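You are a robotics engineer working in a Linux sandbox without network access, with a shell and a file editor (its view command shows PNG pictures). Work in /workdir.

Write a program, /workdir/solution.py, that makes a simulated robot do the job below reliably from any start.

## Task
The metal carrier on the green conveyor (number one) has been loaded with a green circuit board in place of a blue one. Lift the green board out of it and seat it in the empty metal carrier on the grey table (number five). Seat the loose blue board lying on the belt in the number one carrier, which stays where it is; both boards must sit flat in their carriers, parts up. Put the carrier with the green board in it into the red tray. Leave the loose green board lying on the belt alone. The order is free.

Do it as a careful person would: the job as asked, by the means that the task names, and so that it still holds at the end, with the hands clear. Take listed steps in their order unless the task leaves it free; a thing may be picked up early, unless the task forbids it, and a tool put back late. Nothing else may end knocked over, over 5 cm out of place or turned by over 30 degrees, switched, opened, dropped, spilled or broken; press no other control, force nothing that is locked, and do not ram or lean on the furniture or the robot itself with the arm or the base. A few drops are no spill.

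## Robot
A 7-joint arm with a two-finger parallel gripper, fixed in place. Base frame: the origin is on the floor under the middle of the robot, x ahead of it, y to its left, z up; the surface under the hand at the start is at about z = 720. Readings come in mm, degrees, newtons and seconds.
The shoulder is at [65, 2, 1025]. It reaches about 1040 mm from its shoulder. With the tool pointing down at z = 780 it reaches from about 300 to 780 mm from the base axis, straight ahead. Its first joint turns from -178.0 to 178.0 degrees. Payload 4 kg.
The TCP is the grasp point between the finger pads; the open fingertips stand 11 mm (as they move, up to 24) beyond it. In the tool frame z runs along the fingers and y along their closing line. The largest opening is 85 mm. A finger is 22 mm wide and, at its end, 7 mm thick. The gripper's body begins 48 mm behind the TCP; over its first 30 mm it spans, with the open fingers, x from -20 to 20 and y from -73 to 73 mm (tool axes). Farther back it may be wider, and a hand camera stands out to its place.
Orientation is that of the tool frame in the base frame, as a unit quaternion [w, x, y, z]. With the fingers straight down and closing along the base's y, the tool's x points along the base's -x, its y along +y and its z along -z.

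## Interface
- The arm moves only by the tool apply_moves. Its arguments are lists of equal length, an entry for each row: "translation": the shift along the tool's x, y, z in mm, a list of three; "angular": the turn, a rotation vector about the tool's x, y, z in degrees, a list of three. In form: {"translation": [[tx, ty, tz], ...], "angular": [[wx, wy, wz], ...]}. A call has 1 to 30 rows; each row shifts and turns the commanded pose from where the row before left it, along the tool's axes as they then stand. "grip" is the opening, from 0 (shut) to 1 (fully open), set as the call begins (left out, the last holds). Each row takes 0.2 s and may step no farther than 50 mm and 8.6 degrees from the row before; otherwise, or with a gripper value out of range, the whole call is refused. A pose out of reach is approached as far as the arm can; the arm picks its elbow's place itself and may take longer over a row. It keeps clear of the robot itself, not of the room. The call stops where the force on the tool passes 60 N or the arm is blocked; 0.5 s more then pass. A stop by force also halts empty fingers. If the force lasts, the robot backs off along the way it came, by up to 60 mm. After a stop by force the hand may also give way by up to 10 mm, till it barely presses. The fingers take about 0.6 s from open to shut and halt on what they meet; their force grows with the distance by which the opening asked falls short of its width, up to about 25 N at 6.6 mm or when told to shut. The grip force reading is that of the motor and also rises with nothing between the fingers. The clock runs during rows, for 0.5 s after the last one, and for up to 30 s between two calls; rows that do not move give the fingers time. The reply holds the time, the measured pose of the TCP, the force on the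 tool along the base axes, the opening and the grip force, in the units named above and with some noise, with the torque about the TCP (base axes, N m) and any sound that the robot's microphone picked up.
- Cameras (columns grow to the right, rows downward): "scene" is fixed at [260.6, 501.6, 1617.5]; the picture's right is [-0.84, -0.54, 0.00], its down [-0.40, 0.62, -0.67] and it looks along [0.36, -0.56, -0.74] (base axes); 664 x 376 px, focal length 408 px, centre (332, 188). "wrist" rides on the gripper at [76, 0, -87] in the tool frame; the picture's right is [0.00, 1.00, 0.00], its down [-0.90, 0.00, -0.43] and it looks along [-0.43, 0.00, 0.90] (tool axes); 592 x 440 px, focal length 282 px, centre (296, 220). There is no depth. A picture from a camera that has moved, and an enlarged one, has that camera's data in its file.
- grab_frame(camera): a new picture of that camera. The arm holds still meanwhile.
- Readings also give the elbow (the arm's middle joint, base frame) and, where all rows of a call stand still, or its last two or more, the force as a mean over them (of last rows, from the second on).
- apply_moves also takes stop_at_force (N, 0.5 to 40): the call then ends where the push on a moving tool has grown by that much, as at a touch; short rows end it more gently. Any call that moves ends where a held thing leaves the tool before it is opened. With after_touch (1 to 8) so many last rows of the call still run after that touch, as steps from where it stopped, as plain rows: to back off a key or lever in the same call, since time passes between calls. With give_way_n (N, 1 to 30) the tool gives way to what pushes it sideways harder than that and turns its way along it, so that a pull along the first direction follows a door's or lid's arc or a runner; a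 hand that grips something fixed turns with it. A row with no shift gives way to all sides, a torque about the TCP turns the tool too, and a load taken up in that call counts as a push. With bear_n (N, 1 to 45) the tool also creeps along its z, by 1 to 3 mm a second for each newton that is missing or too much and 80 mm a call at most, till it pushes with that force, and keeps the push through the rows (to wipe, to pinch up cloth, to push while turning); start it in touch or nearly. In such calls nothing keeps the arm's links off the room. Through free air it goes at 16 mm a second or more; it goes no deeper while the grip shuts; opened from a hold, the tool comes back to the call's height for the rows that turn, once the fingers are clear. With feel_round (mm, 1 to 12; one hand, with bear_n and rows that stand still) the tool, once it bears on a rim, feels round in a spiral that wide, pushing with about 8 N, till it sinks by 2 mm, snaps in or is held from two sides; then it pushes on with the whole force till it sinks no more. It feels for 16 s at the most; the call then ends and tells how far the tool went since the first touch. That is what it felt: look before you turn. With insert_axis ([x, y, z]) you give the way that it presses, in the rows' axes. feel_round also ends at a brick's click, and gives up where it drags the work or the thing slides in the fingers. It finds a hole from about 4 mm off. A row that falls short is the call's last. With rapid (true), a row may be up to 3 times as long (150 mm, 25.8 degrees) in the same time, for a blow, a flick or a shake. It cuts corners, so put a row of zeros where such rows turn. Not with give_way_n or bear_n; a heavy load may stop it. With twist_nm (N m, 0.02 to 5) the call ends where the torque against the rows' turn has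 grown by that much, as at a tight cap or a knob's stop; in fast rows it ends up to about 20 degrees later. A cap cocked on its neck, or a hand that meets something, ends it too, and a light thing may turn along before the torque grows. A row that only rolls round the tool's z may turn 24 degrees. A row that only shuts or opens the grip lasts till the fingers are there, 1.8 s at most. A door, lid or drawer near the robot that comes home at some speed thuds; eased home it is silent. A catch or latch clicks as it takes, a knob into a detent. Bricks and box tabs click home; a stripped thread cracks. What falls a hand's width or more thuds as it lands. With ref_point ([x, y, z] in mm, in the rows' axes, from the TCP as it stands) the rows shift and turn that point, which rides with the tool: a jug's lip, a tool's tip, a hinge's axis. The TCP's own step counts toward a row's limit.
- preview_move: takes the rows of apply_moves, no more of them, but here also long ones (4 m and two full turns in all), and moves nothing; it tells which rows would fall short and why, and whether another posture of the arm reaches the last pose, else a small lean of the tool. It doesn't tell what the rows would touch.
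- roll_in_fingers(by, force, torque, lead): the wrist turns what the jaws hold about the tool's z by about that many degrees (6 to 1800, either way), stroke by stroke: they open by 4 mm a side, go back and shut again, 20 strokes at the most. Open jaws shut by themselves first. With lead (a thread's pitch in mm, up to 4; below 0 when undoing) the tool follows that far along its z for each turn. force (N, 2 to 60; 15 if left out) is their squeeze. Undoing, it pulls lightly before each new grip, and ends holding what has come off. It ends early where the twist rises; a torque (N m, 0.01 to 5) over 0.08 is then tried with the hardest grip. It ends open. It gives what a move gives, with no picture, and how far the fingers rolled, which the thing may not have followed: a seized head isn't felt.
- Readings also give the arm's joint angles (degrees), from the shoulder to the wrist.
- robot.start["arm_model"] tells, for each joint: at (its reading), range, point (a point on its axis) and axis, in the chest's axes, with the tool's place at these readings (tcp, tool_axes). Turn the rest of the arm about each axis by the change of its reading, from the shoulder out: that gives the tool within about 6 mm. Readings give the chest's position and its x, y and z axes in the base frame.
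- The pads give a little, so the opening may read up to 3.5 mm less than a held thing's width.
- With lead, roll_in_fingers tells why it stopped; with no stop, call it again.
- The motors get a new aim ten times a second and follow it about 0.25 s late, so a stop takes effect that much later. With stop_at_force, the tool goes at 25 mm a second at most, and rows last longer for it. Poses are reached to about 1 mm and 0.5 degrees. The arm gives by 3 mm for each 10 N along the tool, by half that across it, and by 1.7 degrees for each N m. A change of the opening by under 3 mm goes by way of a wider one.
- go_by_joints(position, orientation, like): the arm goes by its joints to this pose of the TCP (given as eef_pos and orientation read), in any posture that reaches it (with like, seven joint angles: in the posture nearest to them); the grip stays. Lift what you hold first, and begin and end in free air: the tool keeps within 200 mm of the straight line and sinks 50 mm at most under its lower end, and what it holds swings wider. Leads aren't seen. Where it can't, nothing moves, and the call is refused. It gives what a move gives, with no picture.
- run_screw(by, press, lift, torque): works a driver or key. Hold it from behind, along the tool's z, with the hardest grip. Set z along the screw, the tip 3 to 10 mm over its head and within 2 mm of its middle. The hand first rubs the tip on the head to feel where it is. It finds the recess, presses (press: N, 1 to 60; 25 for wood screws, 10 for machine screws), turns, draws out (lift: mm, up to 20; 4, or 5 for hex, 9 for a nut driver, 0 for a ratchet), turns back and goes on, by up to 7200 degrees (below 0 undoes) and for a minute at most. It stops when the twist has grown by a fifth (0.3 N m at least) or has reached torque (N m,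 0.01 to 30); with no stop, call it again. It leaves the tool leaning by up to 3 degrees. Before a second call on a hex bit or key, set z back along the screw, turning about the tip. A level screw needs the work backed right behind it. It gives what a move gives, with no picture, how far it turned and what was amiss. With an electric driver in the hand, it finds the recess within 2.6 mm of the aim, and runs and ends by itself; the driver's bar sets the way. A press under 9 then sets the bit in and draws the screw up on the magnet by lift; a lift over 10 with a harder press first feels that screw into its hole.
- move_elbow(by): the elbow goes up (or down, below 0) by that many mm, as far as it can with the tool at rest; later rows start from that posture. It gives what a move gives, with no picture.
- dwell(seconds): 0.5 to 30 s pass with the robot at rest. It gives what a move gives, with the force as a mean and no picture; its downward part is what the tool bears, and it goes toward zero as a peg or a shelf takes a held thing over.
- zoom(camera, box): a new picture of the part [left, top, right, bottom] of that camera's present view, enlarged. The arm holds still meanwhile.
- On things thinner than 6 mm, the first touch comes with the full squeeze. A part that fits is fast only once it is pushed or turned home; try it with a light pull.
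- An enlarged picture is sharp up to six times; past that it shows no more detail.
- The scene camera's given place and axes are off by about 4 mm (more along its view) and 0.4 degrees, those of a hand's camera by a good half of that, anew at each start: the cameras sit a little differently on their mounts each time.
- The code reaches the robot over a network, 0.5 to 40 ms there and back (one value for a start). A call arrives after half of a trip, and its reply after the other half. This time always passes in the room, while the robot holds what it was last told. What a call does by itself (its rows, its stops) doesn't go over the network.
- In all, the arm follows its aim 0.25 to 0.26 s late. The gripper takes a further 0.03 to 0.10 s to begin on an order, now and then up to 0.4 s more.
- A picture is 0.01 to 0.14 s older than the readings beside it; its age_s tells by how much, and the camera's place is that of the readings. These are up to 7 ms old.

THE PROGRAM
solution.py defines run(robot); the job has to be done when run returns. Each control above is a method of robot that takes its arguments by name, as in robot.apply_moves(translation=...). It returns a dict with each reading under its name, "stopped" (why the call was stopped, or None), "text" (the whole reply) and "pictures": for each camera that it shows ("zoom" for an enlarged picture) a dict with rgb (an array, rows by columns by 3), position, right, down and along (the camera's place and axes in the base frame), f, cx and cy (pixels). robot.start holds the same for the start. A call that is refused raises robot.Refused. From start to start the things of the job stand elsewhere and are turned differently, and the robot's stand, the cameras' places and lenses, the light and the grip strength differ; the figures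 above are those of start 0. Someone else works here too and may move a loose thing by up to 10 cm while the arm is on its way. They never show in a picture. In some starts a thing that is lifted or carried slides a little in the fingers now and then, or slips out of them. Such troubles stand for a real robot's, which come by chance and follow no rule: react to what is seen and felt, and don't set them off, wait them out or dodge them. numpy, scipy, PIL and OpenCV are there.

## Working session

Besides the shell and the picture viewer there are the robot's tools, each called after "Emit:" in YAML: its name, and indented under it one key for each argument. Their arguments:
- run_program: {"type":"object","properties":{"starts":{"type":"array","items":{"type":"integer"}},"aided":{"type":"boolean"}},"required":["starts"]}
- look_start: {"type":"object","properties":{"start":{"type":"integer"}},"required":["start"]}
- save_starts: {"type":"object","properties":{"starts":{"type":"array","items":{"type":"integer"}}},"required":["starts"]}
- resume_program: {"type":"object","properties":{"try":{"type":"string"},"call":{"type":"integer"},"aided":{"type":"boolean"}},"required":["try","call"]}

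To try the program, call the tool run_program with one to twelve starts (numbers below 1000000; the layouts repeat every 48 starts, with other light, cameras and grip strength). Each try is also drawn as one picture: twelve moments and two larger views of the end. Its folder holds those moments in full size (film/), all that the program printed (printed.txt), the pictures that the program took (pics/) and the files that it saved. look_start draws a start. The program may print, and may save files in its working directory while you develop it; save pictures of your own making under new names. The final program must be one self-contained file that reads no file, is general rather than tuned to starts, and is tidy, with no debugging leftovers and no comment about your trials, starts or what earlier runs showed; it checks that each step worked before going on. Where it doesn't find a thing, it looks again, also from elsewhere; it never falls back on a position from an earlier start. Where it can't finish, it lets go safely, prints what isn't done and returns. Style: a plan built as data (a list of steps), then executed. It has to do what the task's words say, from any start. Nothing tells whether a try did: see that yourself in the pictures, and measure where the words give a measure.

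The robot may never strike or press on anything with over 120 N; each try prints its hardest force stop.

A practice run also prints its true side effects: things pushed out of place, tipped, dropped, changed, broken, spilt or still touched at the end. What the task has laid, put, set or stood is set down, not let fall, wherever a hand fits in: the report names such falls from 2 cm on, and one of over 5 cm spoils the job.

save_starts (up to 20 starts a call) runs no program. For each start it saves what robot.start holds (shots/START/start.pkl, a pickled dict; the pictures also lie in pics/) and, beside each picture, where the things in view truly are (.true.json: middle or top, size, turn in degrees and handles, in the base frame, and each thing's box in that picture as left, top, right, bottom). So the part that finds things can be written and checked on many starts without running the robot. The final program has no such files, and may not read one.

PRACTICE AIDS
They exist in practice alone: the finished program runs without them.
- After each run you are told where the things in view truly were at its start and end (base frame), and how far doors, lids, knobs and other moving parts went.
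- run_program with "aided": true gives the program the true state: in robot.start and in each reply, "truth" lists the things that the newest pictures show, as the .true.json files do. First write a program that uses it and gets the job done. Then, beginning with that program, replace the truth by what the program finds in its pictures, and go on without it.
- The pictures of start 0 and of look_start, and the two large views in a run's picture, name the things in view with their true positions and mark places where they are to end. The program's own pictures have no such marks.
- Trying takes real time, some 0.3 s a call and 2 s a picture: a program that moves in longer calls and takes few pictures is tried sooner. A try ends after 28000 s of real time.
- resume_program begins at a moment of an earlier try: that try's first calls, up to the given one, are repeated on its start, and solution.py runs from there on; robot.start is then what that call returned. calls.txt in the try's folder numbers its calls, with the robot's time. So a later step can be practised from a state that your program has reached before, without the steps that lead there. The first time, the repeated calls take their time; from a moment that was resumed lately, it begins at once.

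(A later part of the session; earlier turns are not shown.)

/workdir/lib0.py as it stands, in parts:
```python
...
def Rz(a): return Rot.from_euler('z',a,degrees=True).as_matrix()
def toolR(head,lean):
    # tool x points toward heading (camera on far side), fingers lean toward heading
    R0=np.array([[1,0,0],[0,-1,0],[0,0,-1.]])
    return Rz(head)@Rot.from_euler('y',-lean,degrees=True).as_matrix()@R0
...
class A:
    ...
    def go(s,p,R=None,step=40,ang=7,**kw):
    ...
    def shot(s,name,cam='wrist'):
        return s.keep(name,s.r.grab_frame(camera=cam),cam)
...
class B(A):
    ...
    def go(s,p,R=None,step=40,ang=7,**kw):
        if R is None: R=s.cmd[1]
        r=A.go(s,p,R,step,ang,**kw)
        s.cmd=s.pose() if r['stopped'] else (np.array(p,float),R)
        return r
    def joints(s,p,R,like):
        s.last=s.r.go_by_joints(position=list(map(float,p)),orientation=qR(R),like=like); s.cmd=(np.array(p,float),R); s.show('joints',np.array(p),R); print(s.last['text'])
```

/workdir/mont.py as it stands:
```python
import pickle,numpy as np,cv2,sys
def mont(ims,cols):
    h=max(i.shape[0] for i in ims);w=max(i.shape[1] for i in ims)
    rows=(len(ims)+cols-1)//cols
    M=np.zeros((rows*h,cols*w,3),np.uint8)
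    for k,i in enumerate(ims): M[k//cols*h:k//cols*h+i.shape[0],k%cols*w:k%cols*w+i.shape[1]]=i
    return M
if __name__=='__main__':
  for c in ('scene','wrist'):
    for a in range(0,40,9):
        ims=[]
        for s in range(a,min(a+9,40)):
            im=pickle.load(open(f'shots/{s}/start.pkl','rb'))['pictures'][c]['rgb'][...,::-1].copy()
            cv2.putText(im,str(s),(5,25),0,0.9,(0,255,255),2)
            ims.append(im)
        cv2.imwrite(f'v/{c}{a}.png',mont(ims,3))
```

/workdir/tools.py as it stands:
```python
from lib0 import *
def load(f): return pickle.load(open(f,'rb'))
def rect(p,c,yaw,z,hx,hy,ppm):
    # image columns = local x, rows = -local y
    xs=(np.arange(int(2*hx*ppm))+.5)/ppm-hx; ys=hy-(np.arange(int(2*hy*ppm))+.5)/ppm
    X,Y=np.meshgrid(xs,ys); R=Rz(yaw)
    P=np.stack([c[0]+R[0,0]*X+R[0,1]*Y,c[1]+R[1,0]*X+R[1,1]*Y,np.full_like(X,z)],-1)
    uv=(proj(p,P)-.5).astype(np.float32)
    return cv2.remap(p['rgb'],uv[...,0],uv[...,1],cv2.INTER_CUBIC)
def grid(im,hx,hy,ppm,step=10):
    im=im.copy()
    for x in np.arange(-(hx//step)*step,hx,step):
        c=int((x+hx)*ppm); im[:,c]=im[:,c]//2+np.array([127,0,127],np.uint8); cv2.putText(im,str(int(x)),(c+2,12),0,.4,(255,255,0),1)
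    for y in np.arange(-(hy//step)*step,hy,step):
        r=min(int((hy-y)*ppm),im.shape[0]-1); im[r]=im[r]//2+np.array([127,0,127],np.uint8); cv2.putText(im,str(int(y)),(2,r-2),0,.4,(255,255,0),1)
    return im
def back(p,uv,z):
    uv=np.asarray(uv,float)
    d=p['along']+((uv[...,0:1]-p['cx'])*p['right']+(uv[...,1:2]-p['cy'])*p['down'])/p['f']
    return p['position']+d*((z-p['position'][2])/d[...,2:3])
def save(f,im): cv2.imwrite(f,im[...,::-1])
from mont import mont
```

```bash
cd /workdir; sed -e 's/F \[[^]]*\] g [0-9.]* [0-9.]*//' -e 's/ el .*//' $(ls -d runs/* | tail -1)/printed.txt | cut -c1-200
```

```text
joints t 6.8 [ 450.2    0.  1080.2] err [0.2 0.  0.2] [ 0.1 -0.1  0. ]  q [52.0, 18.9, 72.3, 89.6, -18.2, 84.6, 21.1]
clock: 6.8
eef_pos: [450.2, 0.0, 1080.2]
orientation: [-0.001, 1.0, 0.0, 0.001]
contact_force: [0.8, -0.3, -0.3]
torque: [-0.01, 0.0, 0.0]
grip_width: 85.3
grip_force: 0.0
joint angles: [52.0, 18.9, 72.3, 89.6, -18.2, 84.6, 21.1]
elbow: [154.9, 105.4, 1420.4]
chest position: [-0.3, -0.2, 1024.8]
chest axes: [[1.0, 0.0, 0.0], [0.0, 1.0, 0.0], [0.0, 0.0, 1.0]]
go t 8.6 [ 649.9    1.4 1020.7] err [-0.1  1.4  0.7] [0.  0.3 0. ]  q [34.7, 34.6, 60.2, 82.2, -39.5, 62.9, 29.0]
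go t 10.4 [849.2   0.2 992.5] err [-0.8  0.2  2.5] [-0.3  0.3 -0.3]  q [20.5, 52.8, 52.5, 57.0, -53.8, 53.6, 26.4]
go t 11.1 [849.2  -0.2 981. ] err [-0.8 -0.2  1. ] [-0.2  0.1 -0.2]  q [20.6, 53.1, 51.6, 58.6, -54.4, 51.6, 27.7]
go t 11.8 [848.7  -0.9 968.5] err [-1.3 -0.9  0.5] [-0.2  0.1 -0.2]  q [20.9, 53.8, 51.8, 60.1, -56.0, 50.4, 29.2]
go t 12.6 [849.9   0.1 965.3] err [-0.1  0.1 -0.7] [-0.3  0.2 -0.2]  q [20.9, 54.1, 51.7, 60.0, -56.1, 50.2, 29.2]
go t 13.3 [849.6  -0.3 963.1] err [-0.4 -0.3 -0.9] [-0.2  0.2 -0.2]  q [20.9, 54.1, 51.5, 60.2, -56.2, 49.9, 29.4]
go t 14.0 [849.3  -0.3 962. ] err [-0.7 -0.3  0. ] [-0.2  0.2 -0.2]  q [20.9, 54.2, 51.4, 60.4, -56.2, 49.7, 29.5]
go t 14.7 [849.6  -0.4 959.4] err [-0.4 -0.4 -0.6] [-0.2  0.2 -0.2]  q [20.9, 54.3, 51.3, 60.6, -56.3, 49.4, 29.7]

go t 15.6 [850.5   0.4 980.8] err [0.5 0.4 0.8] [-0.3  0.1 -0.2]  q [20.6, 53.4, 52.0, 58.2, -54.8, 52.0, 27.6]
go t 16.3 [850.4   1.5 970.1] err [0.4 1.5 2.1] [-0.2  0.1 -0.2]  q [20.8, 53.8, 51.3, 59.4, -55.2, 50.5, 28.4]
go t 17.0 [849.8   0.5 967.4] err [-0.2  0.5  1.4] [-0.2  0.1 -0.2]  q [20.7, 53.8, 51.1, 59.7, -55.3, 50.2, 28.7]
go t 17.8 [849.3   1.4 965.1] err [-0.7  1.4  1.1] [-0.2  0.2 -0.2]  q [20.8, 53.8, 51.0, 60.1, -55.4, 49.8, 28.9]
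go t 18.5 [849.9   0.4 962.9] err [-0.1  0.4  0.9] [-0.2  0.2 -0.2]  q [20.7, 54.0, 50.8, 60.1, -55.5, 49.6, 29.0]
go t 19.2 [850.    0.5 961.6] err [0.  0.5 1.6] [-0.2  0.1 -0.2]  q [20.7, 54.1, 50.7, 60.3, -55.6, 49.4, 29.1]

go t 20.1 [851.    0.7 981.5] err [1.  0.7 1.5] [-0.3  0.1 -0.2]  q [20.7, 53.6, 52.5, 57.9, -55.1, 52.3, 27.5]
go t 20.8 [850.1   0.9 969.7] err [0.1 0.9 1.7] [-0.2 -0.  -0.2]  q [20.9, 53.8, 51.6, 59.6, -55.7, 50.4, 28.8]
go t 21.6 [850.6  -0.  966.6] err [ 0.6 -0.   0.6] [-0.2  0.2 -0.2]  q [20.7, 54.1, 51.5, 59.6, -55.7, 50.3, 28.8]
go t 22.3 [851.1  -0.8 964.9] err [ 1.1 -0.8  0.9] [-0.2  0.1 -0.2]  q [20.6, 54.2, 51.3, 59.6, -55.8, 50.1, 29.0]
go t 23.0 [849.6  -0.1 962.8] err [-0.4 -0.1  0.8] [-0.2  0.2 -0.2]  q [20.8, 54.0, 51.2, 60.3, -55.9, 49.7, 29.3]
go t 23.7 [849.3  -0.4 960.3] err [-0.7 -0.4  0.3] [-0.2  0.2 -0.2]  q [20.8, 54.2, 51.0, 60.5, -56.0, 49.4, 29.5]

go t 24.5 [849.4  -0.5 967.9] err [-0.6 -0.5 -0.1] [-0.2  0.1 -0.2]  q [20.7, 53.8, 51.3, 59.8, -55.5, 50.2, 28.8]
go t 26.6 [850.1  -0.9 961.1] err [ 0.1 -0.9  1.1] [-0.2  0.2 -0.2]  q [20.6, 54.1, 50.8, 60.3, -55.8, 49.4, 29.4]
go t 27.3 [849.9  -0.8 968.4] err [-0.1 -0.8  0.4] [-0.2  0.1 -0.2]  q [20.6, 53.7, 51.1, 59.6, -55.2, 50.3, 28.7]
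go t 29.4 [849.9  -0.4 960. ] err [-0.1 -0.4  0. ] [-0.2  0.2 -0.2]  q [20.6, 54.1, 50.6, 60.4, -55.6, 49.2, 29.3]
go t 30.2 [848.9  -1.  969.2] err [-1.1 -1.   1.2] [-0.2  0.1 -0.2]  q [20.6, 53.5, 50.9, 59.9, -54.9, 50.1, 28.7]
go t 32.3 [849.4   0.3 961. ] err [-0.6  0.3  1. ] [-0.2  0.2 -0.2]  q [20.9, 54.2, 51.3, 60.5, -56.2, 49.5, 29.5]

go t 33.0 [850.5   1.  968.4] err [0.5 1.  0.4] [-0.3  0.2 -0.3]  q [20.9, 53.9, 51.7, 59.5, -55.6, 50.5, 28.6]
go t 35.2 [849.    0.3 960.1] err [-1.   0.3  0.1] [-0.2  0.2 -0.2]  q [20.9, 54.1, 51.0, 60.7, -56.0, 49.3, 29.5]
go t 35.9 [848.4   0.1 968.1] err [-1.6  0.1  0.1] [-0.3  0.2 -0.2]  q [20.9, 53.6, 51.3, 60.1, -55.4, 50.1, 29.0]
go t 38.0 [848.1  -0.  960.7] err [-1.9 -0.   0.7] [-0.2  0.1 -0.2]  q [20.9, 53.9, 50.8, 61.0, -55.8, 49.1, 29.6]
go t 38.9 [848.9   0.  968.4] err [-1.1  0.   0.4] [-0.3  0.1 -0.2]  q [20.8, 53.6, 51.1, 60.0, -55.2, 50.1, 28.8]
go t 41.0 [848.9  -0.7 960.7] err [-1.1 -0.7  0.7] [-0.1  0.2 -0.3]  q [20.6, 53.9, 50.5, 60.7, -55.5, 49.1, 29.4]

go t 41.8 [849.   -0.7 961.2] err [-1.  -0.7  1.2] [-0.1  0.1 -0.3]  q [20.6, 53.9, 50.5, 60.6, -55.5, 49.2, 29.4]
go t 42.5 [848.    0.5 960.9] err [-2.   0.   0.9] [-0.1  0.1 -0.3]  q [20.8, 53.8, 50.5, 60.9, -55.5, 49.0, 29.4]
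go t 43.2 [848.    0.4 960.9] err [-2.  -0.6  0.9] [-0.1  0.1 -0.3]  q [20.8, 53.8, 50.5, 60.9, -55.5, 49.0, 29.4]
go t 44.0 [848.4   1.8 960.8] err [-1.6  0.3  0.8] [-0.3  0.2 -0.2]  q [20.9, 53.8, 50.6, 60.8, -55.4, 49.0, 29.2]
go t 44.7 [848.1   2.8 960.6] err [-1.9  0.8  0.6] [-0.2  0.1 -0.2]  q [21.1, 53.8, 50.5, 61.0, -55.4, 48.9, 29.2]
go t 45.4 [848.    2.6 960.7] err [-2.   0.1  0.7] [-0.2  0.1 -0.2]  q [21.1, 53.8, 50.6, 61.0, -55.4, 48.9, 29.2]
go t 46.1 [848.    2.6 960.6] err [-2.  -0.4  0.6] [-0.2  0.1 -0.2]  q [21.1, 53.8, 50.6, 61.0, -55.4, 48.9, 29.2]
go t 46.9 [848.7   3.1 960.5] err [-1.3 -0.4  0.5] [-0.3  0.2 -0.3]  q [21.0, 53.9, 50.6, 60.8, -55.3, 49.0, 29.0]
go t 47.6 [848.7   3.3 960.8] err [-1.3 -0.2  0.8] [-0.2  0.1 -0.2]  q [21.1, 53.9, 50.6, 60.8, -55.3, 49.0, 29.0]
go t 48.3 [849.3   3.7 962. ] err [-1.2  0.2  2. ] [-0.3  0.2 -0.3]  q [21.0, 53.9, 50.7, 60.4, -55.2, 49.3, 28.7]
go t 49.0 [849.6   3.7 960.5] err [-1.4  0.2  0.5] [-0.2  0.2 -0.2]  q [21.3, 54.3, 51.6, 60.5, -56.3, 49.6, 29.2]
go t 49.8 [850.2   4.4 961. ] err [-1.3  0.9  1. ] [-0.2  0.1 -0.2]  q [21.3, 54.4, 51.6, 60.2, -56.2, 49.6, 29.0]
go t 50.5 [850.9   4.6 962.4] err [-1.1  1.1  2.4] [-0.3  0.1 -0.2]  q [21.3, 54.4, 51.7, 60.0, -56.1, 49.8, 28.8]
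go t 51.2 [851.7   3.5 961.6] err [-0.8  0.   1.6] [-0.2  0.1 -0.2]  q [21.1, 54.5, 51.6, 59.8, -56.1, 49.8, 28.8]
go t 52.0 [851.6   3.6 961.4] err [-1.4  0.1  1.4] [-0.2  0.1 -0.2]  q [21.1, 54.5, 51.6, 59.8, -56.1, 49.8, 28.9]
go t 52.7 [851.6   3.6 961.5] err [-1.9  0.1  1.5] [-0.2  0.1 -0.2]  q [21.1, 54.5, 51.6, 59.8, -56.1, 49.8, 28.9]

go t 54.6 [ 648.     2.2 1020.4] err [-2.   2.2  0.4] [-0.  -0.3  0.1]  q [35.8, 34.4, 61.3, 83.5, -40.4, 62.0, 30.0]
go t 56.6 [477.4  98.5 851.2] err [-2.6 -1.5  1.2] [ 0.1 -0.1 -0.2]  q [53.9, 44.6, 65.5, 107.9, -47.6, 60.2, -8.2]
go t 57.4 [477.8  99.3 840.8] err [-2.2 -0.7  0.8] [ 0.2 -0.2  0. ]  q [53.6, 46.1, 65.4, 108.3, -49.5, 59.8, -6.7]
go t 58.1 [478.1  99.  829.3] err [-1.9 -1.   1.3] [ 0.2 -0.2 -0.1]  q [52.9, 47.1, 64.1, 108.9, -50.8, 58.5, -5.9]
go t 58.8 [477.8  98.9 827. ] err [-2.2 -1.1  1. ] [ 0.2 -0.2 -0.1]  q [52.8, 47.2, 63.9, 109.1, -51.1, 58.1, -5.6]
go t 59.6 [478.8  99.6 825.6] err [-1.2 -0.4  1.6] [ 0.2 -0.2 -0.1]  q [52.7, 47.4, 63.7, 109.0, -51.2, 58.0, -5.7]
go t 60.3 [478.7  99.8 823. ] err [-1.3 -0.2  1. ] [ 0.2 -0.2 -0.1]  q [52.6, 47.6, 63.4, 109.1, -51.6, 57.7, -5.5]
go t 61.0 [478.3  99.2 821.4] err [-1.7 -0.8  1.4] [ 0.1 -0.1 -0.1]  q [52.5, 47.7, 63.2, 109.3, -51.7, 57.5, -5.3]

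go t 61.8 [479.   99.4 842.6] err [-1.  -0.6  2.6] [ 0.   0.  -0.2]  q [53.5, 45.8, 65.0, 107.9, -48.8, 59.8, -7.6]
go t 62.5 [477.6 100.4 829. ] err [-2.4  0.4  1. ] [-0.1  0.  -0.1]  q [52.9, 46.9, 63.6, 108.6, -50.2, 58.3, -6.8]
go t 63.2 [478.5  99.5 827. ] err [-1.5 -0.5  1. ] [-0.1  0.  -0.1]  q [52.6, 47.1, 63.3, 108.7, -50.4, 58.0, -6.5]
go t 63.9 [478.1 100.1 824.8] err [-1.9  0.1  0.8] [-0.1  0.  -0.1]  q [52.7, 47.2, 63.1, 108.9, -50.7, 57.7, -6.4]
go t 64.7 [478.3  99.3 823.7] err [-1.7 -0.7  1.7] [-0.1  0.  -0.1]  q [52.4, 47.3, 63.0, 108.9, -50.8, 57.6, -6.2]
go t 65.4 [478.2 100.5 821.5] err [-1.8  0.5  1.5] [-0.1  0.  -0.1]  q [52.4, 47.5, 62.7, 109.0, -51.0, 57.3, -6.2]

go t 66.1 [477.5  98.6 839.5] err [-2.5 -1.4 -0.5] [ 0.   0.  -0.1]  q [53.6, 46.1, 65.1, 108.3, -49.2, 59.6, -7.0]
go t 66.9 [477.6  98.6 828.2] err [-2.4 -1.4  0.2] [-0.1  0.  -0.1]  q [52.8, 47.1, 63.9, 108.8, -50.5, 58.4, -6.3]
go t 67.6 [477.7  98.9 827.1] err [-2.3 -1.1  1.1] [-0.1  0.  -0.1]  q [52.8, 47.2, 63.7, 108.9, -50.6, 58.1, -6.2]
go t 68.3 [478.6  99.4 824.8] err [-1.4 -0.6  0.8] [-0.1  0.  -0.1]  q [52.7, 47.5, 63.4, 108.8, -50.9, 58.0, -6.1]
go t 69.0 [479.3 100.1 822.8] err [-0.7  0.1  0.8] [-0.1  0.  -0.1]  q [52.5, 47.7, 63.2, 108.7, -51.1, 57.8, -6.1]
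go t 69.8 [479.3  99.8 821.7] err [-0.7 -0.2  1.7] [-0.1  0.  -0.1]  q [52.4, 47.8, 63.0, 108.8, -51.2, 57.7, -6.0]

go t 70.5 [479.5 100.1 830.1] err [-0.5  0.1  2.1] [-0.  -0.1 -0.1]  q [52.9, 47.0, 63.8, 108.4, -50.2, 58.5, -6.7]
go t 72.6 [477.4  99.9 820.4] err [-2.6 -0.1  0.4] [-0.1  0.  -0.1]  q [52.4, 47.6, 62.8, 109.1, -51.2, 57.3, -6.0]
go t 73.4 [478.5 100.3 828.8] err [-1.5  0.3  0.8] [ 0.   0.  -0.1]  q [52.8, 46.9, 63.4, 108.6, -50.2, 58.2, -6.8]
go t 75.5 [478.8 100.4 821.7] err [-1.2  0.4  1.7] [-0.1  0.  -0.1]  q [52.3, 47.5, 62.6, 108.8, -50.9, 57.4, -6.3]
go t 76.2 [478.3 100.3 829.8] err [-1.7  0.3  1.8] [ 0.   0.  -0.1]  q [52.8, 46.7, 63.3, 108.5, -49.9, 58.1, -7.0]
go t 78.3 [478.7  99.3 820.8] err [-1.3 -0.7  0.8] [-0.1  0.  -0.1]  q [52.4, 47.8, 63.0, 109.0, -51.4, 57.6, -5.8]

go t 79.1 [477.8 100.3 829.2] err [-2.2  0.3  1.2] [-0.1  0.  -0.1]  q [53.0, 47.0, 63.8, 108.7, -50.3, 58.3, -6.6]
go t 81.2 [478.6  99.7 821. ] err [-1.4 -0.3  1. ] [-0.1  0.  -0.1]  q [52.4, 47.7, 62.8, 108.9, -51.2, 57.5, -6.0]
go t 81.9 [478.3  99.8 828.6] err [-1.7 -0.2  0.6] [ 0.   0.  -0.1]  q [52.8, 46.9, 63.5, 108.6, -50.2, 58.2, -6.6]
go t 84.1 [478.6 101.  821.2] err [-1.4  1.   1.2] [-0.1  0.  -0.1]  q [52.4, 47.6, 62.6, 108.9, -51.0, 57.3, -6.3]
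go t 84.8 [478.1 100.7 829.6] err [-1.9  0.7  1.6] [ 0.   0.  -0.1]  q [52.9, 46.7, 63.4, 108.6, -49.9, 58.1, -7.0]
go t 86.9 [478.7 100.6 821.3] err [-1.3  0.6  1.3] [-0.1  0.  -0.1]  q [52.6, 47.9, 63.2, 108.8, -51.4, 57.7, -6.0]

go t 87.7 [478.8 100.8 821.5] err [-1.2  0.8  1.5] [-0.1  0.  -0.1]  q [52.6, 47.9, 63.2, 108.8, -51.4, 57.7, -6.0]
go t 88.4 [478.8 100.8 821.5] err [-1.2  0.3  1.5] [-0.1  0.  -0.1]  q [52.6, 47.9, 63.2, 108.8, -51.4, 57.7, -6.0]
go t 89.1 [479.8 101.4 821.2] err [-0.2  0.4  1.2] [-0.1  0.  -0.1]  q [52.6, 47.9, 63.1, 108.6, -51.4, 57.8, -6.1]
go t 89.8 [479.7 101.3 821.2] err [-0.3 -0.2  1.2] [-0.1  0.  -0.1]  q [52.6, 47.9, 63.1, 108.7, -51.4, 57.8, -6.1]
go t 90.6 [479.1 102.4 821.6] err [-0.9  0.4  1.6] [-0.1  0.  -0.1]  q [52.7, 47.9, 63.1, 108.7, -51.4, 57.8, -6.2]
go t 91.3 [479.2 102.4 821.6] err [-0.8 -0.1  1.6] [-0.1  0.  -0.1]  q [52.7, 47.9, 63.1, 108.7, -51.4, 57.8, -6.2]
go t 92.0 [479.2 102.3 821.6] err [-0.8 -0.7  1.6] [-0.1  0.  -0.1]  q [52.7, 47.9, 63.1, 108.7, -51.4, 57.8, -6.2]
go t 92.8 [480.1 102.8 821.5] err [ 0.1 -0.7  1.5] [-0.1  0.  -0.1]  q [52.7, 48.0, 63.1, 108.5, -51.4, 57.9, -6.3]
go t 93.5 [480.  102.7 821.4] err [ 0.  -0.8  1.4] [-0.1  0.  -0.1]  q [52.7, 48.0, 63.1, 108.5, -51.4, 57.9, -6.3]
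go t 94.2 [480.2 102.6 820.6] err [-0.3 -0.9  0.6] [-0.1  0.  -0.1]  q [52.6, 48.1, 63.0, 108.6, -51.5, 57.8, -6.2]
go t 94.9 [480.2 102.7 820.7] err [-0.8 -0.8  0.7] [-0.1  0.  -0.1]  q [52.6, 48.1, 63.0, 108.6, -51.5, 57.8, -6.2]
go t 95.7 [479.1 102.  821.7] err [-2.4 -1.5  1.7] [ 0.   0.  -0.1]  q [52.7, 47.8, 63.1, 108.7, -51.3, 57.8, -6.2]
go t 96.4 [479.9 102.8 821.5] err [-2.1 -0.7  1.5] [-0.1  0.  -0.1]  q [52.7, 47.9, 63.1, 108.5, -51.3, 57.9, -6.4]
go t 97.1 [480.9 103.3 821.5] err [-1.6 -0.2  1.5] [-0.1  0.  -0.1]  q [52.7, 48.0, 63.0, 108.3, -51.3, 58.0, -6.5]
go t 97.9 [481.4 102.6 821.5] err [-1.6 -0.9  1.5] [-0.1  0.  -0.1]  q [52.5, 48.0, 63.0, 108.3, -51.3, 58.0, -6.4]
go t 98.6 [482.2 103.  821.5] err [-1.3 -0.5  1.5] [-0.1  0.  -0.1]  q [52.5, 48.1, 63.0, 108.1, -51.3, 58.1, -6.5]
```

```bash
cd /workdir; cat > tab2.py <<'E'
from tools import *
import json
def truth(s):
    th={}
    for c in ('scene','wrist'):
        for t in json.load(open(f'shots/{s}/pics/000_{c}.true.json'))['things']:
            k=(t['name'],tuple(t.get('centre',t.get('top'))))
            th[k]=t
    return list(th.values())
def estop(p):
    im=p['rgb'].astype(np.float32)
    hsv=cv2.cvtColor(p['rgb'],cv2.COLOR_RGB2HSV)
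    y=((hsv[...,0]>18)&(hsv[...,0]<32)&(hsv[...,1]>150)&(hsv[...,2]>70)).astype(np.uint8)
    r=(((hsv[...,0]<8)|(hsv[...,0]>172))&(hsv[...,1]>120)&(hsv[...,2]>60)).astype(np.uint8)
    n,l,st,c=cv2.connectedComponentsWithStats(r)
    out=[]
    for i in range(1,n):
        m=(l==i).astype(np.uint8)
        k=(cv2.dilate(m,np.ones((7,7)))&y).sum()
        X=back(p,c[i]+.5,812)
        ar=st[i,4]*((X-p['position'])@p['along']/p['f'])**2
        if k>15 and 300<ar<2500: out.append(X[:2].round(0).tolist())
    return out
if __name__=='__main__':
  for s in range(40):
    d=load(f'shots/{s}/start.pkl')
    T=truth(s)
    print(s,[(t['name'],t['centre'][:2]) for t in T if 'yaw' not in t or t['name'].split()[0] in('right','left','red','black')][:2],estop(d['pictures']['scene']),estop(d['pictures']['wrist']))
E
python3 tab2.py
```

```text
0 [('right switch lead', [674.0, -83.0]), ('right cylinder cable', [682.0, -41.0])] [] [[588.0, 471.0]]
1 [('right switch lead', [724.0, -133.0]), ('right cylinder cable', [732.0, -91.0])] [] []
2 [('right switch lead', [674.0, -183.0]), ('right cylinder cable', [682.0, -141.0])] [[607.0, 372.0]] []
3 [('left switch lead', [674.0, 67.0]), ('left cylinder cable', [682.0, 109.0])] [[594.0, 138.0]] [[590.0, 133.0]]
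4 [] [] [[590.0, 430.0]]
5 [('right cylinder cable', [682.0, -291.0]), ('right switch lead', [674.0, -333.0])] [[601.0, 236.0]] [[588.0, 223.0]]
6 [('black stop button', [500.0, 130.0]), ('left switch lead', [674.0, 67.0])] [] [[592.0, 136.0]]
7 [('left second amplifier lead', [691.0, 133.0]), ('left switch lead', [674.0, 267.0])] [[594.0, 326.0]] [[590.0, 331.0]]
8 [] [[597.0, 145.0]] [[593.0, 128.0]]
9 [('right amplifier lead', [686.0, 93.0]), ('left second amplifier lead', [691.0, 283.0])] [] [[593.0, 474.0]]
10 [('black stop button', [500.0, 230.0]), ('green start button', [500.0, 290.0])] [] [[588.0, 234.0]]
11 [('black stop button', [658.0, -120.0]), ('left switch lead', [736.0, -288.0])] [[738.0, -189.0]] [[716.0, -183.0]]
12 [] [[591.0, 434.0]] []
13 [] [] [[587.0, 527.0]]
14 [('black stop button', [500.0, 130.0])] [[609.0, 127.0]] [[591.0, 134.0]]
15 [('black stop button', [500.0, 430.0]), ('green start button', [500.0, 490.0])] [[589.0, 429.0]] [[591.0, 432.0]]
16 [] [[603.0, 496.0]] []
17 [('left switch lead', [674.0, 67.0]), ('left cylinder cable', [682.0, 109.0])] [[591.0, 133.0]] [[590.0, 133.0]]
18 [('right switch lead', [674.0, -333.0]), ('right cylinder cable', [682.0, -291.0])] [[618.0, 220.0]] []
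19 [] [[591.0, 117.0]] [[588.0, 129.0]]
20 [] [[647.0, 373.0]] [[635.0, 384.0]]
21 [] [] [[589.0, 228.0]]
22 [('left switch lead', [674.0, 67.0]), ('black stop button', [500.0, 130.0])] [[594.0, 135.0]] [[592.0, 132.0]]
23 [] [[597.0, 380.0]] [[593.0, 380.0]]
24 [('speed dial', [500.0, 325.0]), ('station selector', [500.0, 255.0])] [] [[589.0, 140.0]]
25 [('right switch lead', [674.0, -133.0])] [[601.0, 428.0]] []
26 [('station selector', [500.0, 355.0]), ('green start button', [500.0, 290.0])] [[605.0, 231.0]] [[593.0, 238.0]]
27 [('black stop button', [500.0, 130.0]), ('green start button', [500.0, 190.0])] [[595.0, 146.0]] [[592.0, 134.0]]
28 [('right switch lead', [674.0, -133.0]), ('right cylinder cable', [682.0, -91.0])] [[590.0, 438.0]] [[590.0, 428.0]]
29 [] [] [[589.0, 426.0]]
30 [] [] [[590.0, 426.0]]
31 [('black stop button', [500.0, 130.0]), ('green start button', [500.0, 190.0])] [[598.0, 136.0]] [[588.0, 135.0]]
32 [('green start button', [500.0, 190.0]), ('black stop button', [500.0, 130.0])] [[602.0, 143.0]] [[592.0, 136.0]]
33 [('left switch lead', [674.0, 167.0]), ('black stop button', [500.0, 230.0])] [[592.0, 227.0]] [[590.0, 235.0]]
34 [] [[638.0, 485.0]] [[633.0, 485.0]]
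35 [('right cylinder cable', [682.0, -291.0]), ('right switch lead', [674.0, -333.0])] [[598.0, 215.0]] [[587.0, 226.0]]
36 [('right switch lead', [674.0, -183.0]), ('right cylinder cable', [682.0, -141.0])] [] []
37 [] [[579.0, 122.0]] [[587.0, 128.0]]
38 [('black stop button', [500.0, 230.0]), ('green start button', [500.0, 290.0])] [[604.0, 232.0]] [[589.0, 238.0]]
39 [('black stop button', [500.0, 230.0])] [[603.0, 241.0]] [[591.0, 237.0]]
```

```bash
cd /workdir; cat > lines.py <<'E'
from tab2 import *
YE={0:485,1:435,2:385,3:135,4:435,5:235,6:135,7:335,8:135,9:485,10:235,12:435,13:535,14:135,15:435,16:485,17:135,18:235,19:135,20:385,21:235,22:135,23:385,24:135,25:435,26:235,27:135,28:435,29:435,30:435,31:135,32:135,33:235,34:485,35:235,36:385,37:135,38:235,39:235}
def frame(s):
    if s==11: return np.array([658,-120.])+(Rz(-45)@[95,5,0])[:2],-45
    return np.array([645. if s in(1,20,34) else 595.,YE[s]]),0
def toline(s,p):
    o,a=frame(s); return (Rz(-a)@[p[0]-o[0],p[1]-o[1],0])[:2]
def things(s):
    D={}
    for t in truth(s):
        n=t['name']
        if n=='circuit board': D['green' if t['centre'][2]>870 else 'blue']=(t['centre'],t['yaw'])
        if n=='number five board carrier': D['five']=(t['centre'],t['yaw'])
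        if n=='reject tray': D['tray']=(t.get('centre',t.get('top')),t['yaw'])
    return D
def corners(c,yaw,sx,sy): return np.array([np.array(c[:2])+(Rz(yaw)@[a*sx/2,b*sy/2,0])[:2] for a,b in((1,1),(1,-1),(-1,-1),(-1,1))])
if __name__=='__main__':
  for s in range(40):
    D=things(s);o,a=frame(s);out=f'{s:2d} o={o.round()} '
    for k,sz in (('green',(68,100)),('blue',(62,94)),('five',(68,100)),('tray',(160,120))):
        c,y=D[k];l=toline(s,c);C=corners(l,y-a,*sz)
        out+=f"| {k} {l[0]:4.0f} {l[1]:4.0f} {(y-a+90)%180-90:3.0f} "
        if k in('five','tray'): out+=f"mx {C[:,0].max():4.0f} my {C[:,1].max():4.0f} "
        if k=='blue':
            r=np.hypot(c[0]-60,c[1]);az=np.degrees(np.arctan2(c[1],c[0]-60)); out+=f"r {r:.0f} phi {(y+90-az+90)%180-90:3.0f} "
    print(out)
E
python3 lines.py
python3 - <<'E'
from lines import *
# ortho mosaics in the line frame at the table and belt heights
ims=[]
for s,z in ((10,720),(10,850),(17,720),(17,850)):
    p=load(f'shots/{s}/start.pkl')['pictures']['scene'];o,a=frame(s)
    ims.append(grid(rect(p,o+[0,-400],0,z,500,700,.7),500,700,.7,100))
save('v/a.png',mont(ims[:2],2))
E
```

```text
 0 o=[595. 485.] | green  258 -533 -90 | blue  210 -226 -40 r 789 phi  31 | five  -54 -312 -34 mx    2 my -252 | tray -125 -618 -85 mx  -58 my -533 
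 1 o=[645. 435.] | green  218 -471  89 | blue  195 -119 -64 r 842 phi   4 | five  -85 -291 -69 mx  -26 my -241 | tray -144 -586 -74 mx  -64 my -493 
 2 o=[595. 385.] | green  258 -343 -90 | blue  210  -28  19 r 826 phi  83 | five -138 -305 -53 mx  -78 my -248 | tray -136 -517 -69 mx  -51 my -421 
 3 o=[595. 135.] | green  258 -293 -90 | blue  284  -24  54 r 826 phi -44 | five -121 -192  62 mx  -61 my -139 | tray  -94 -438  73 mx  -13 my -344 
 4 o=[595. 435.] | green  258 -365 -90 | blue  242 -101 -29 r 846 phi  38 | five  -76 -266 -32 mx  -21 my -206 | tray -143 -638 -34 mx  -43 my -544 
 5 o=[595. 235.] | green  258 -314 -90 | blue  250  -44  36 r 808 phi -68 | five -134 -263 -26 mx  -82 my -203 | tray -129 -547   1 mx  -48 my -486 
 6 o=[595. 135.] | green  258 -289 -90 | blue  252  118 -31 r 827 phi  41 | five -149 -140 -66 mx  -89 my  -89 | tray -119 -443 -33 mx  -19 my -349 
 7 o=[595. 335.] | green  235 -470 -90 | blue  230  -63   4 r 812 phi  74 | five -119 -372 -42 mx  -60 my -312 | tray  -94 -527  -7 mx   -7 my -458 
 8 o=[595. 135.] | green  258 -366 -90 | blue  236  -45 -26 r 776 phi  57 | five  -58 -148  54 mx    2 my  -91 | tray  -89 -588  89 mx  -28 my -507 
 9 o=[595. 485.] | green  258 -516 -90 | blue  253 -262  32 r 819 phi -74 | five  -94 -286 -85 mx  -41 my -248 | tray -108 -612  45 mx   -9 my -513 
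10 o=[595. 235.] | green  258 -340 -90 | blue  258 -132 -82 r 800 phi   1 | five  -43 -399   1 mx   -8 my -348 | tray  -73 -593  80 mx   -0 my -504 
11 o=[ 729. -184.] | green  258 -423 -90 | blue  200 -191  85 r 817 phi -16 | five -135 -137  14 mx  -90 my  -80 | tray  -97 -379 -75 mx  -18 my -286 
12 o=[595. 435.] | green  258 -534 -90 | blue  213 -280  20 r 764 phi -82 | five -140 -237 -41 mx  -82 my -177 | tray -145 -510  44 mx  -46 my -411 
13 o=[595. 535.] | green  258 -520 -90 | blue  223 -180   8 r 837 phi  73 | five  -79 -284 -24 mx  -28 my -224 | tray -114 -531  87 mx  -50 my -448 
14 o=[595. 135.] | green  258 -304 -90 | blue  231  -11 -73 r 776 phi   8 | five -107 -236   8 mx  -66 my -182 | tray  -94 -594  58 mx   -1 my -494 
15 o=[595. 435.] | green  258 -439 -90 | blue  230 -167 -19 r 811 phi  52 | five -146 -132 -25 mx  -94 my  -72 | tray  -67 -541  84 mx    1 my -455 
16 o=[595. 485.] | green  258 -498 -90 | blue  234 -243 -84 r 806 phi -11 | five  -72 -148  -4 mx  -35 my  -96 | tray -143 -542 -15 mx  -50 my -463 
17 o=[595. 135.] | green  258 -343 -90 | blue  283 -113   6 r 818 phi -86 | five -133 -155  49 mx  -73 my  -97 | tray -150 -416  89 mx  -89 my -335 
18 o=[595. 235.] | green  258 -388 -90 | blue  296  -97  87 r 842 phi -12 | five -122 -284 -20 mx  -73 my -225 | tray -146 -606  34 mx  -46 my -512 
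19 o=[595. 135.] | green  258 -312 -90 | blue  288  -28   8 r 830 phi -89 | five  -74 -226 -56 mx  -14 my -170 | tray -106 -502  18 mx  -11 my -420 
20 o=[645. 385.] | green  258 -408 -90 | blue  224 -209   5 r 828 phi  83 | five -137 -250 -66 mx  -77 my -199 | tray -116 -421  67 mx  -30 my -324 
21 o=[595. 235.] | green  258 -292 -90 | blue  274    2 -24 r 843 phi  50 | five -112 -328   7 mx  -72 my -274 | tray -143 -560 -57 mx  -49 my -460 
22 o=[595. 135.] | green  258 -375 -90 | blue  296  -50 -50 r 835 phi  34 | five -121 -306  16 mx  -75 my -249 | tray -148 -644  40 mx  -48 my -547 
23 o=[595. 385.] | green  258 -534 -90 | blue  222 -390   4 r 757 phi -86 | five -108 -267  44 mx  -49 my -207 | tray  -82 -514  88 mx  -19 my -432 
24 o=[595. 135.] | green  258 -390 -90 | blue  281  -20 -79 r 824 phi   3 | five -126 -191 -61 mx  -66 my -137 | tray -147 -446 -32 mx  -47 my -353 
25 o=[595. 435.] | green  258 -519 -90 | blue  197 -176  20 r 776 phi -89 | five -127 -267 -18 mx  -79 my -209 | tray -102 -527  22 mx   -5 my -441 
26 o=[595. 235.] | green  258 -389 -90 | blue  255  -65   9 r 808 phi  87 | five  -69 -287   8 mx  -28 my -233 | tray -125 -462  78 mx  -50 my -371 
27 o=[595. 135.] | green  258 -431 -90 | blue  297  -51  56 r 836 phi -40 | five -138 -150 -49 mx  -78 my  -92 | tray  -90 -369  69 mx   -5 my -273 
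28 o=[595. 435.] | green  258 -500 -90 | blue  254 -361  12 r 792 phi -83 | five -110 -117 -60 mx  -50 my  -63 | tray -123 -654  -4 mx  -39 my -589 
29 o=[595. 435.] | green  258 -438 -90 | blue  205 -159 -25 r 790 phi  45 | five  -90 -261 -60 mx  -30 my -207 | tray  -78 -451  78 mx   -3 my -360 
30 o=[595. 435.] | green  258 -508 -90 | blue  233 -401  74 r 769 phi -19 | five  -83 -276  20 mx  -34 my -217 | tray -140 -517 -29 mx  -41 my -426 
31 o=[595. 135.] | green  258 -310 -90 | blue  283  -67  76 r 821 phi -19 | five -113 -122 -36 mx  -56 my  -62 | tray  -98 -454 -67 mx  -12 my -357 
32 o=[595. 135.] | green  258 -342 -90 | blue  284  -28  53 r 826 phi -44 | five -122 -138 -22 mx  -72 my  -79 | tray -142 -602   1 mx  -61 my -541 
33 o=[595. 235.] | green  258 -500 -90 | blue  289 -116 -90 r 833 phi  -8 | five -128 -120 -86 mx  -76 my  -83 | tray  -91 -402 -76 mx  -13 my -310 
34 o=[645. 485.] | green  258 -405 -90 | blue  204 -218  18 r 833 phi  89 | five  -62 -160 -34 mx   -6 my -100 | tray -149 -449  77 mx  -73 my -358 
35 o=[595. 235.] | green  258 -322 -90 | blue  221  -50   7 r 778 phi  83 | five  -71 -309 -38 mx  -13 my -249 | tray -104 -568 -74 mx  -24 my -475 
36 o=[595. 385.] | green  258 -420 -90 | blue  268 -140  28 r 840 phi -79 | five  -97 -323  40 mx  -39 my -263 | tray  -84 -580   0 mx   -4 my -520 
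37 o=[595. 135.] | green  258 -306 -90 | blue  295  -55  51 r 834 phi -45 | five  -79 -321  35 mx  -22 my -261 | tray -124 -594 -59 mx  -31 my -495 
38 o=[595. 235.] | green  258 -319 -90 | blue  265 -126  37 r 807 phi -61 | five -139 -193  73 mx  -81 my -146 | tray -150 -385 -88 mx  -87 my -303 
39 o=[595. 235.] | green  258 -281 -90 | blue  211   49 -45 r 798 phi  24 | five  -93 -195 -29 mx  -39 my -135 | tray -102 -347  14 mx  -10 my -269 
```

View /workdir/v/a.png

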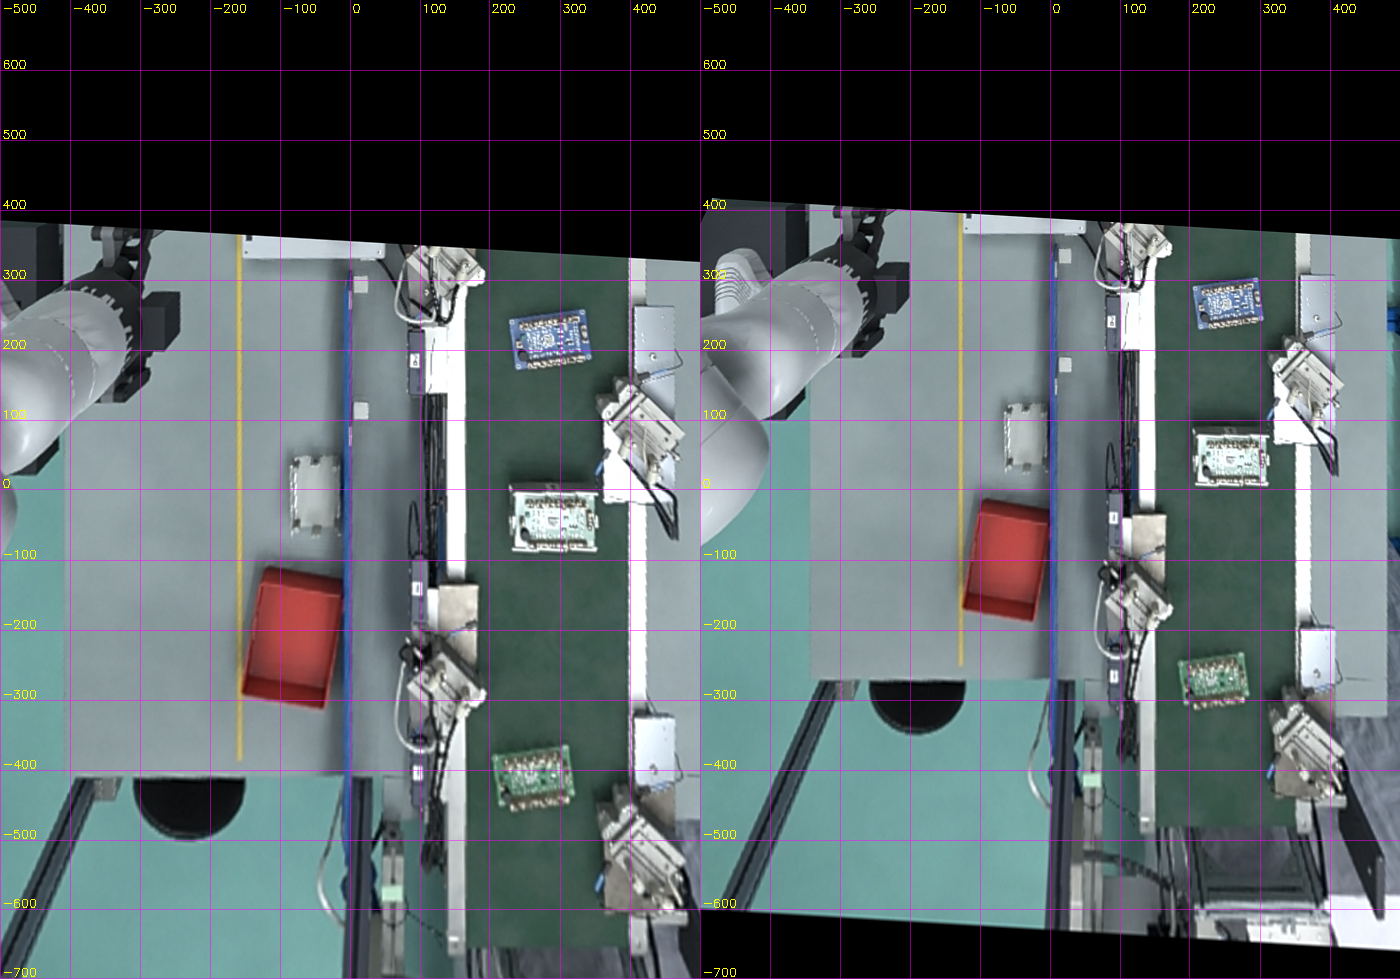

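```bash
cd /workdir; cat lib0.py > solution.py; cat >> solution.py <<'E'
def run(robot):
    a=B(robot)
    a.joints([450,0,1080],toolR(0,0),[40,20,60,90,-20,80,20])
    n=0
    for x,z,lean,ys in ((520,1000,20,range(-100,560,80)),(660,1040,25,range(540,-140,-70)),(760,1040,30,range(-100,400,70))):
        for y in ys:
            h=np.degrees(np.arctan2(y,x-60))*(.8 if x>600 else 0)
            a.go([x,y,z],toolR(h,lean),grip=1)
            a.shot('v%02d'%n); n+=1
    for x,y,z,h,lean in ((450,250,900,0,60),(450,100,900,0,60),(450,0,950,-45,70),(450,0,1050,-60,80),(450,250,900,50,55)):
        a.go([x,y,1050]); a.go([x,y,z],toolR(h,lean)); a.shot('v%02d'%n); n+=1
E
```

```text
(no output)
```

Emit:
run_program:
  starts: [0]

```text
start 0: the program ran to its end; ended at 71 s after 70 calls; force stops 0; side effects: none; picture: runs/007_start0/film.png
truly, at the start (base frame, mm): circuit board middle [853.0, -48.0, 878.0], turned -90.0 degrees; seat of the number five carrier top [541.0, 173.0, 743.0], turned -34.0 degrees; circuit board middle [805.0, 259.0, 857.0], turned 140.0 degrees; seat of the number one carrier top [853.0, -48.0, 873.0], turned -90.0 degrees; number five board carrier middle [541.0, 173.0, 733.0], turned -34.0 degrees; reject tray top [470.0, -133.0, 723.0], turned -85.0 degrees; right switch lead middle [674.0, -83.0, 853.0]; right cylinder cable middle [682.0, -41.0, 851.0]; reject tray middle [470.0, -133.0, 737.0], turned -85.0 degrees
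truly, at the end (base frame, mm): circuit board middle [853.0, -48.0, 878.0], turned -90.0 degrees; seat of the number five carrier top [541.0, 173.0, 743.0], turned -34.0 degrees; circuit board middle [805.0, 259.0, 857.0], turned 140.0 degrees; seat of the number one carrier top [853.0, -48.0, 873.0], turned -90.0 degrees; number five board carrier middle [541.0, 173.0, 733.0], turned -34.0 degrees; left second amplifier lead middle [691.0, 283.0, 846.0]; left switch lead middle [674.0, 417.0, 853.0]; left fibre loop middle [689.0, 361.0, 830.0]; black stop button middle [500.0, 480.0, 779.0], slid to -0.0 (shut 0.0, open 5.0); red emergency stop middle [595.0, 485.0, 799.0], slid to 0.0 (shut 0.0, open 8.0); left cylinder cable middle [682.0, 459.0, 851.0]; right amplifier lead middle [686.0, 93.0, 814.0]; green start button middle [500.0, 540.0, 779.0], slid to -0.0 (shut 0.0, open 5.0); left near clamp jaw middle [739.0, 435.0, 870.0], slid to 0.3 (shut 0.0, open 60.0); right cylinder cable middle [682.0, -41.0, 851.0]; station selector middle [500.0, 605.0, 784.0], turned to 60.0 degrees (shut 0.0, open 120.0)
truly, parts that move: right near clamp jaw slides from 0 (shut) to 60 (open) mm: 0.3 at the start, 0.3 to 0.3 on the way, 0.3 at the end; left near clamp jaw slides from 0 (shut) to 60 (open) mm: 0.3 at the start, 0.3 to 0.3 on the way, 0.3 at the end; black stop button slides from 0 (shut) to 5 (open) mm: -0 at the start, -0 to -0 on the way, -0 at the end; red emergency stop slides from 0 (shut) to 8 (open) mm: 0 at the start, 0 to 0 on the way, 0 at the end; green start button slides from 0 (shut) to 5 (open) mm: -0 at the start, -0 to -0 on the way, -0 at the end; station selector turns from 0 (shut) to 120 (open) degrees: 60 at the start, 60 to 60 on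 the way, 60 at the end; speed dial turns from 0 (shut) to 120 (open) degrees: 60 at the start, 60 to 60 on the way, 60 at the end; direction switch turns from 0 (shut) to 90 (open) degrees: 90 at the start, 90 to 90 on the way, 90 at the end
2.2] F [0.3, -0.7, 0.7] g 85.3 0.0 q [36.1, 37.6, 39.8, 69.1, -30.0, 51.8, 13.3] el [274.0, 147.2, 1357.1] None
go t 35.1 [ 737.3  244.2 1037.8] err [-22.7  -5.8  -2.2] [ 0.1  0.1 -2. ] F [0.8, 0.7, -0.7] g 85.3 0.0 q [40.1, 40.7, 39.8, 63.1, -30.2, 54.5, 10.6] el [278.8, 174.3, 1341.1] None
go t 36.8 [ 741.7  316.6 1037.2] err [-18.3  -3.4  -2.8] [ 0.2  0.1 -2.2] F [-0.2, 0.5, -0.5] g 85.3 0.0 q [42.0, 45.4, 38.3, 53.4, -29.4, 58.5, 6.1] el [288.5, 196.1, 1317.2] None
go t 37.9 [ 746.2  387.  1037.1] err [-13.8  -3.   -2.9] [-0.   0.1 -2.3] F [-0.1, 0.5, -0.4] g 85.3 0.0 q [43.1, 51.8, 39.0, 39.7, -30.7, 65.0, 1.9] el [308.5, 221.6, 1285.4] None
go t 40.4 [ 428.4  255.9 1046.5] err [-21.6   5.9  -3.5] [ 0.2 -0.  -2.1] F [0.2, 0.0, -1.1] g 85.3 0.1 q [95.4, 1.0, 55.8, 114.1, 13.8, 37.4, -27.8] el [66.1, 15.0, 1444.7] None
go t 47.8 [427.7 254.5 898.6] err [-22.3   4.5  -1.4] [ 0.2  0.1 -2.2] F [-0.5, 0.2, -0.5] g 85.3 0.1 q [43.0, 42.5, -35.8, 136.5, 103.6, 80.7, -166.9] el [270.5, 189.4, 1336.1] None
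go t 51.7 [ 425.5  106.5 1047.9] err [-24.5   6.5  -2.1] [-0.1  0.7 -2.3] F [-0.4, 0.7, -0.1] g 85.3 0.1 q [-40.7, 24.3, -110.5, 144.7, 93.9, 74.1, -128.9] el [176.8, -118.3, 1411.6] None
go t 53.2 [ 425.   107.6 1046. ] err [-25.    7.6 146. ] [-0.1  0.5 -2.3] F [0.1, 0.0, 0.9] g 85.3 0.0 q [-39.7, 23.8, -109.4, 145.0, 94.2, 73.8, -129.7] el [175.3, -114.5, 1412.2] None
go t 54.9 [ 419.     8.5 1197.2] err [-31.    8.5 147.2] [-0.1  0.7 -2.2] F [0.4, 0.4, 0.0] g 85.3 0.1 q [-67.0, 47.8, -152.8, 126.1, 79.9, 96.9, -84.8] el [164.2, -292.6, 1311.9] None
go t 57.7 [ 418.2    6.  1095.9] err [-31.8   6.  145.9] [-0.3  0.4 -2.5] F [0.1, 0.5, 0.4] g 85.3 0.0 q [-92.8, -12.8, -135.4, 128.7, 68.9, 69.5, -133.7] el [48.2, 98.7, 1432.7] None
go t 59.3 [ 418.     6.6 1198.3] err [-32.    6.6 148.3] [ 0.1  0.7 -2.2] F [0.2, 0.0, 0.5] g 85.3 0.0 q [-91.0, 0.4, -140.4, 116.5, 68.9, 86.9, -116.4] el [41.9, 1.5, 1446.5] None
go t 60.5 [ 419.5    6.6 1197. ] err [-30.5   6.6 147. ] [-0.1  0.4 -2.2] F [0.5, 0.2, -0.3] g 85.3 0.1 q [-99.6, -16.7, -139.5, 111.4, 65.3, 89.5, -123.7] el [65.9, 124.7, 1425.7] None
go t 62.6 [ 431.2  257.9 1196.8] err [-18.8   7.9 146.8] [ 0.1  0.4 -2.5] F [-0.4, 1.1, -0.3] g 85.3 0.1 q [-95.4, -46.7, -135.0, 64.9, 45.2, 104.2, -102.9] el [73.3, 308.4, 1310.5] None
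go t 70.6 [ 429.2  258.3 1046.9] err [-20.8   8.3 146.9] [ 0.1  0.2 -2.3] F [0.2, -0.1, -1.4] g 85.3 0.1 q [-88.7, -37.3, -68.8, 134.9, -95.5, 76.6, 109.8] el [46.2, 259.6, 1356.9] None
```

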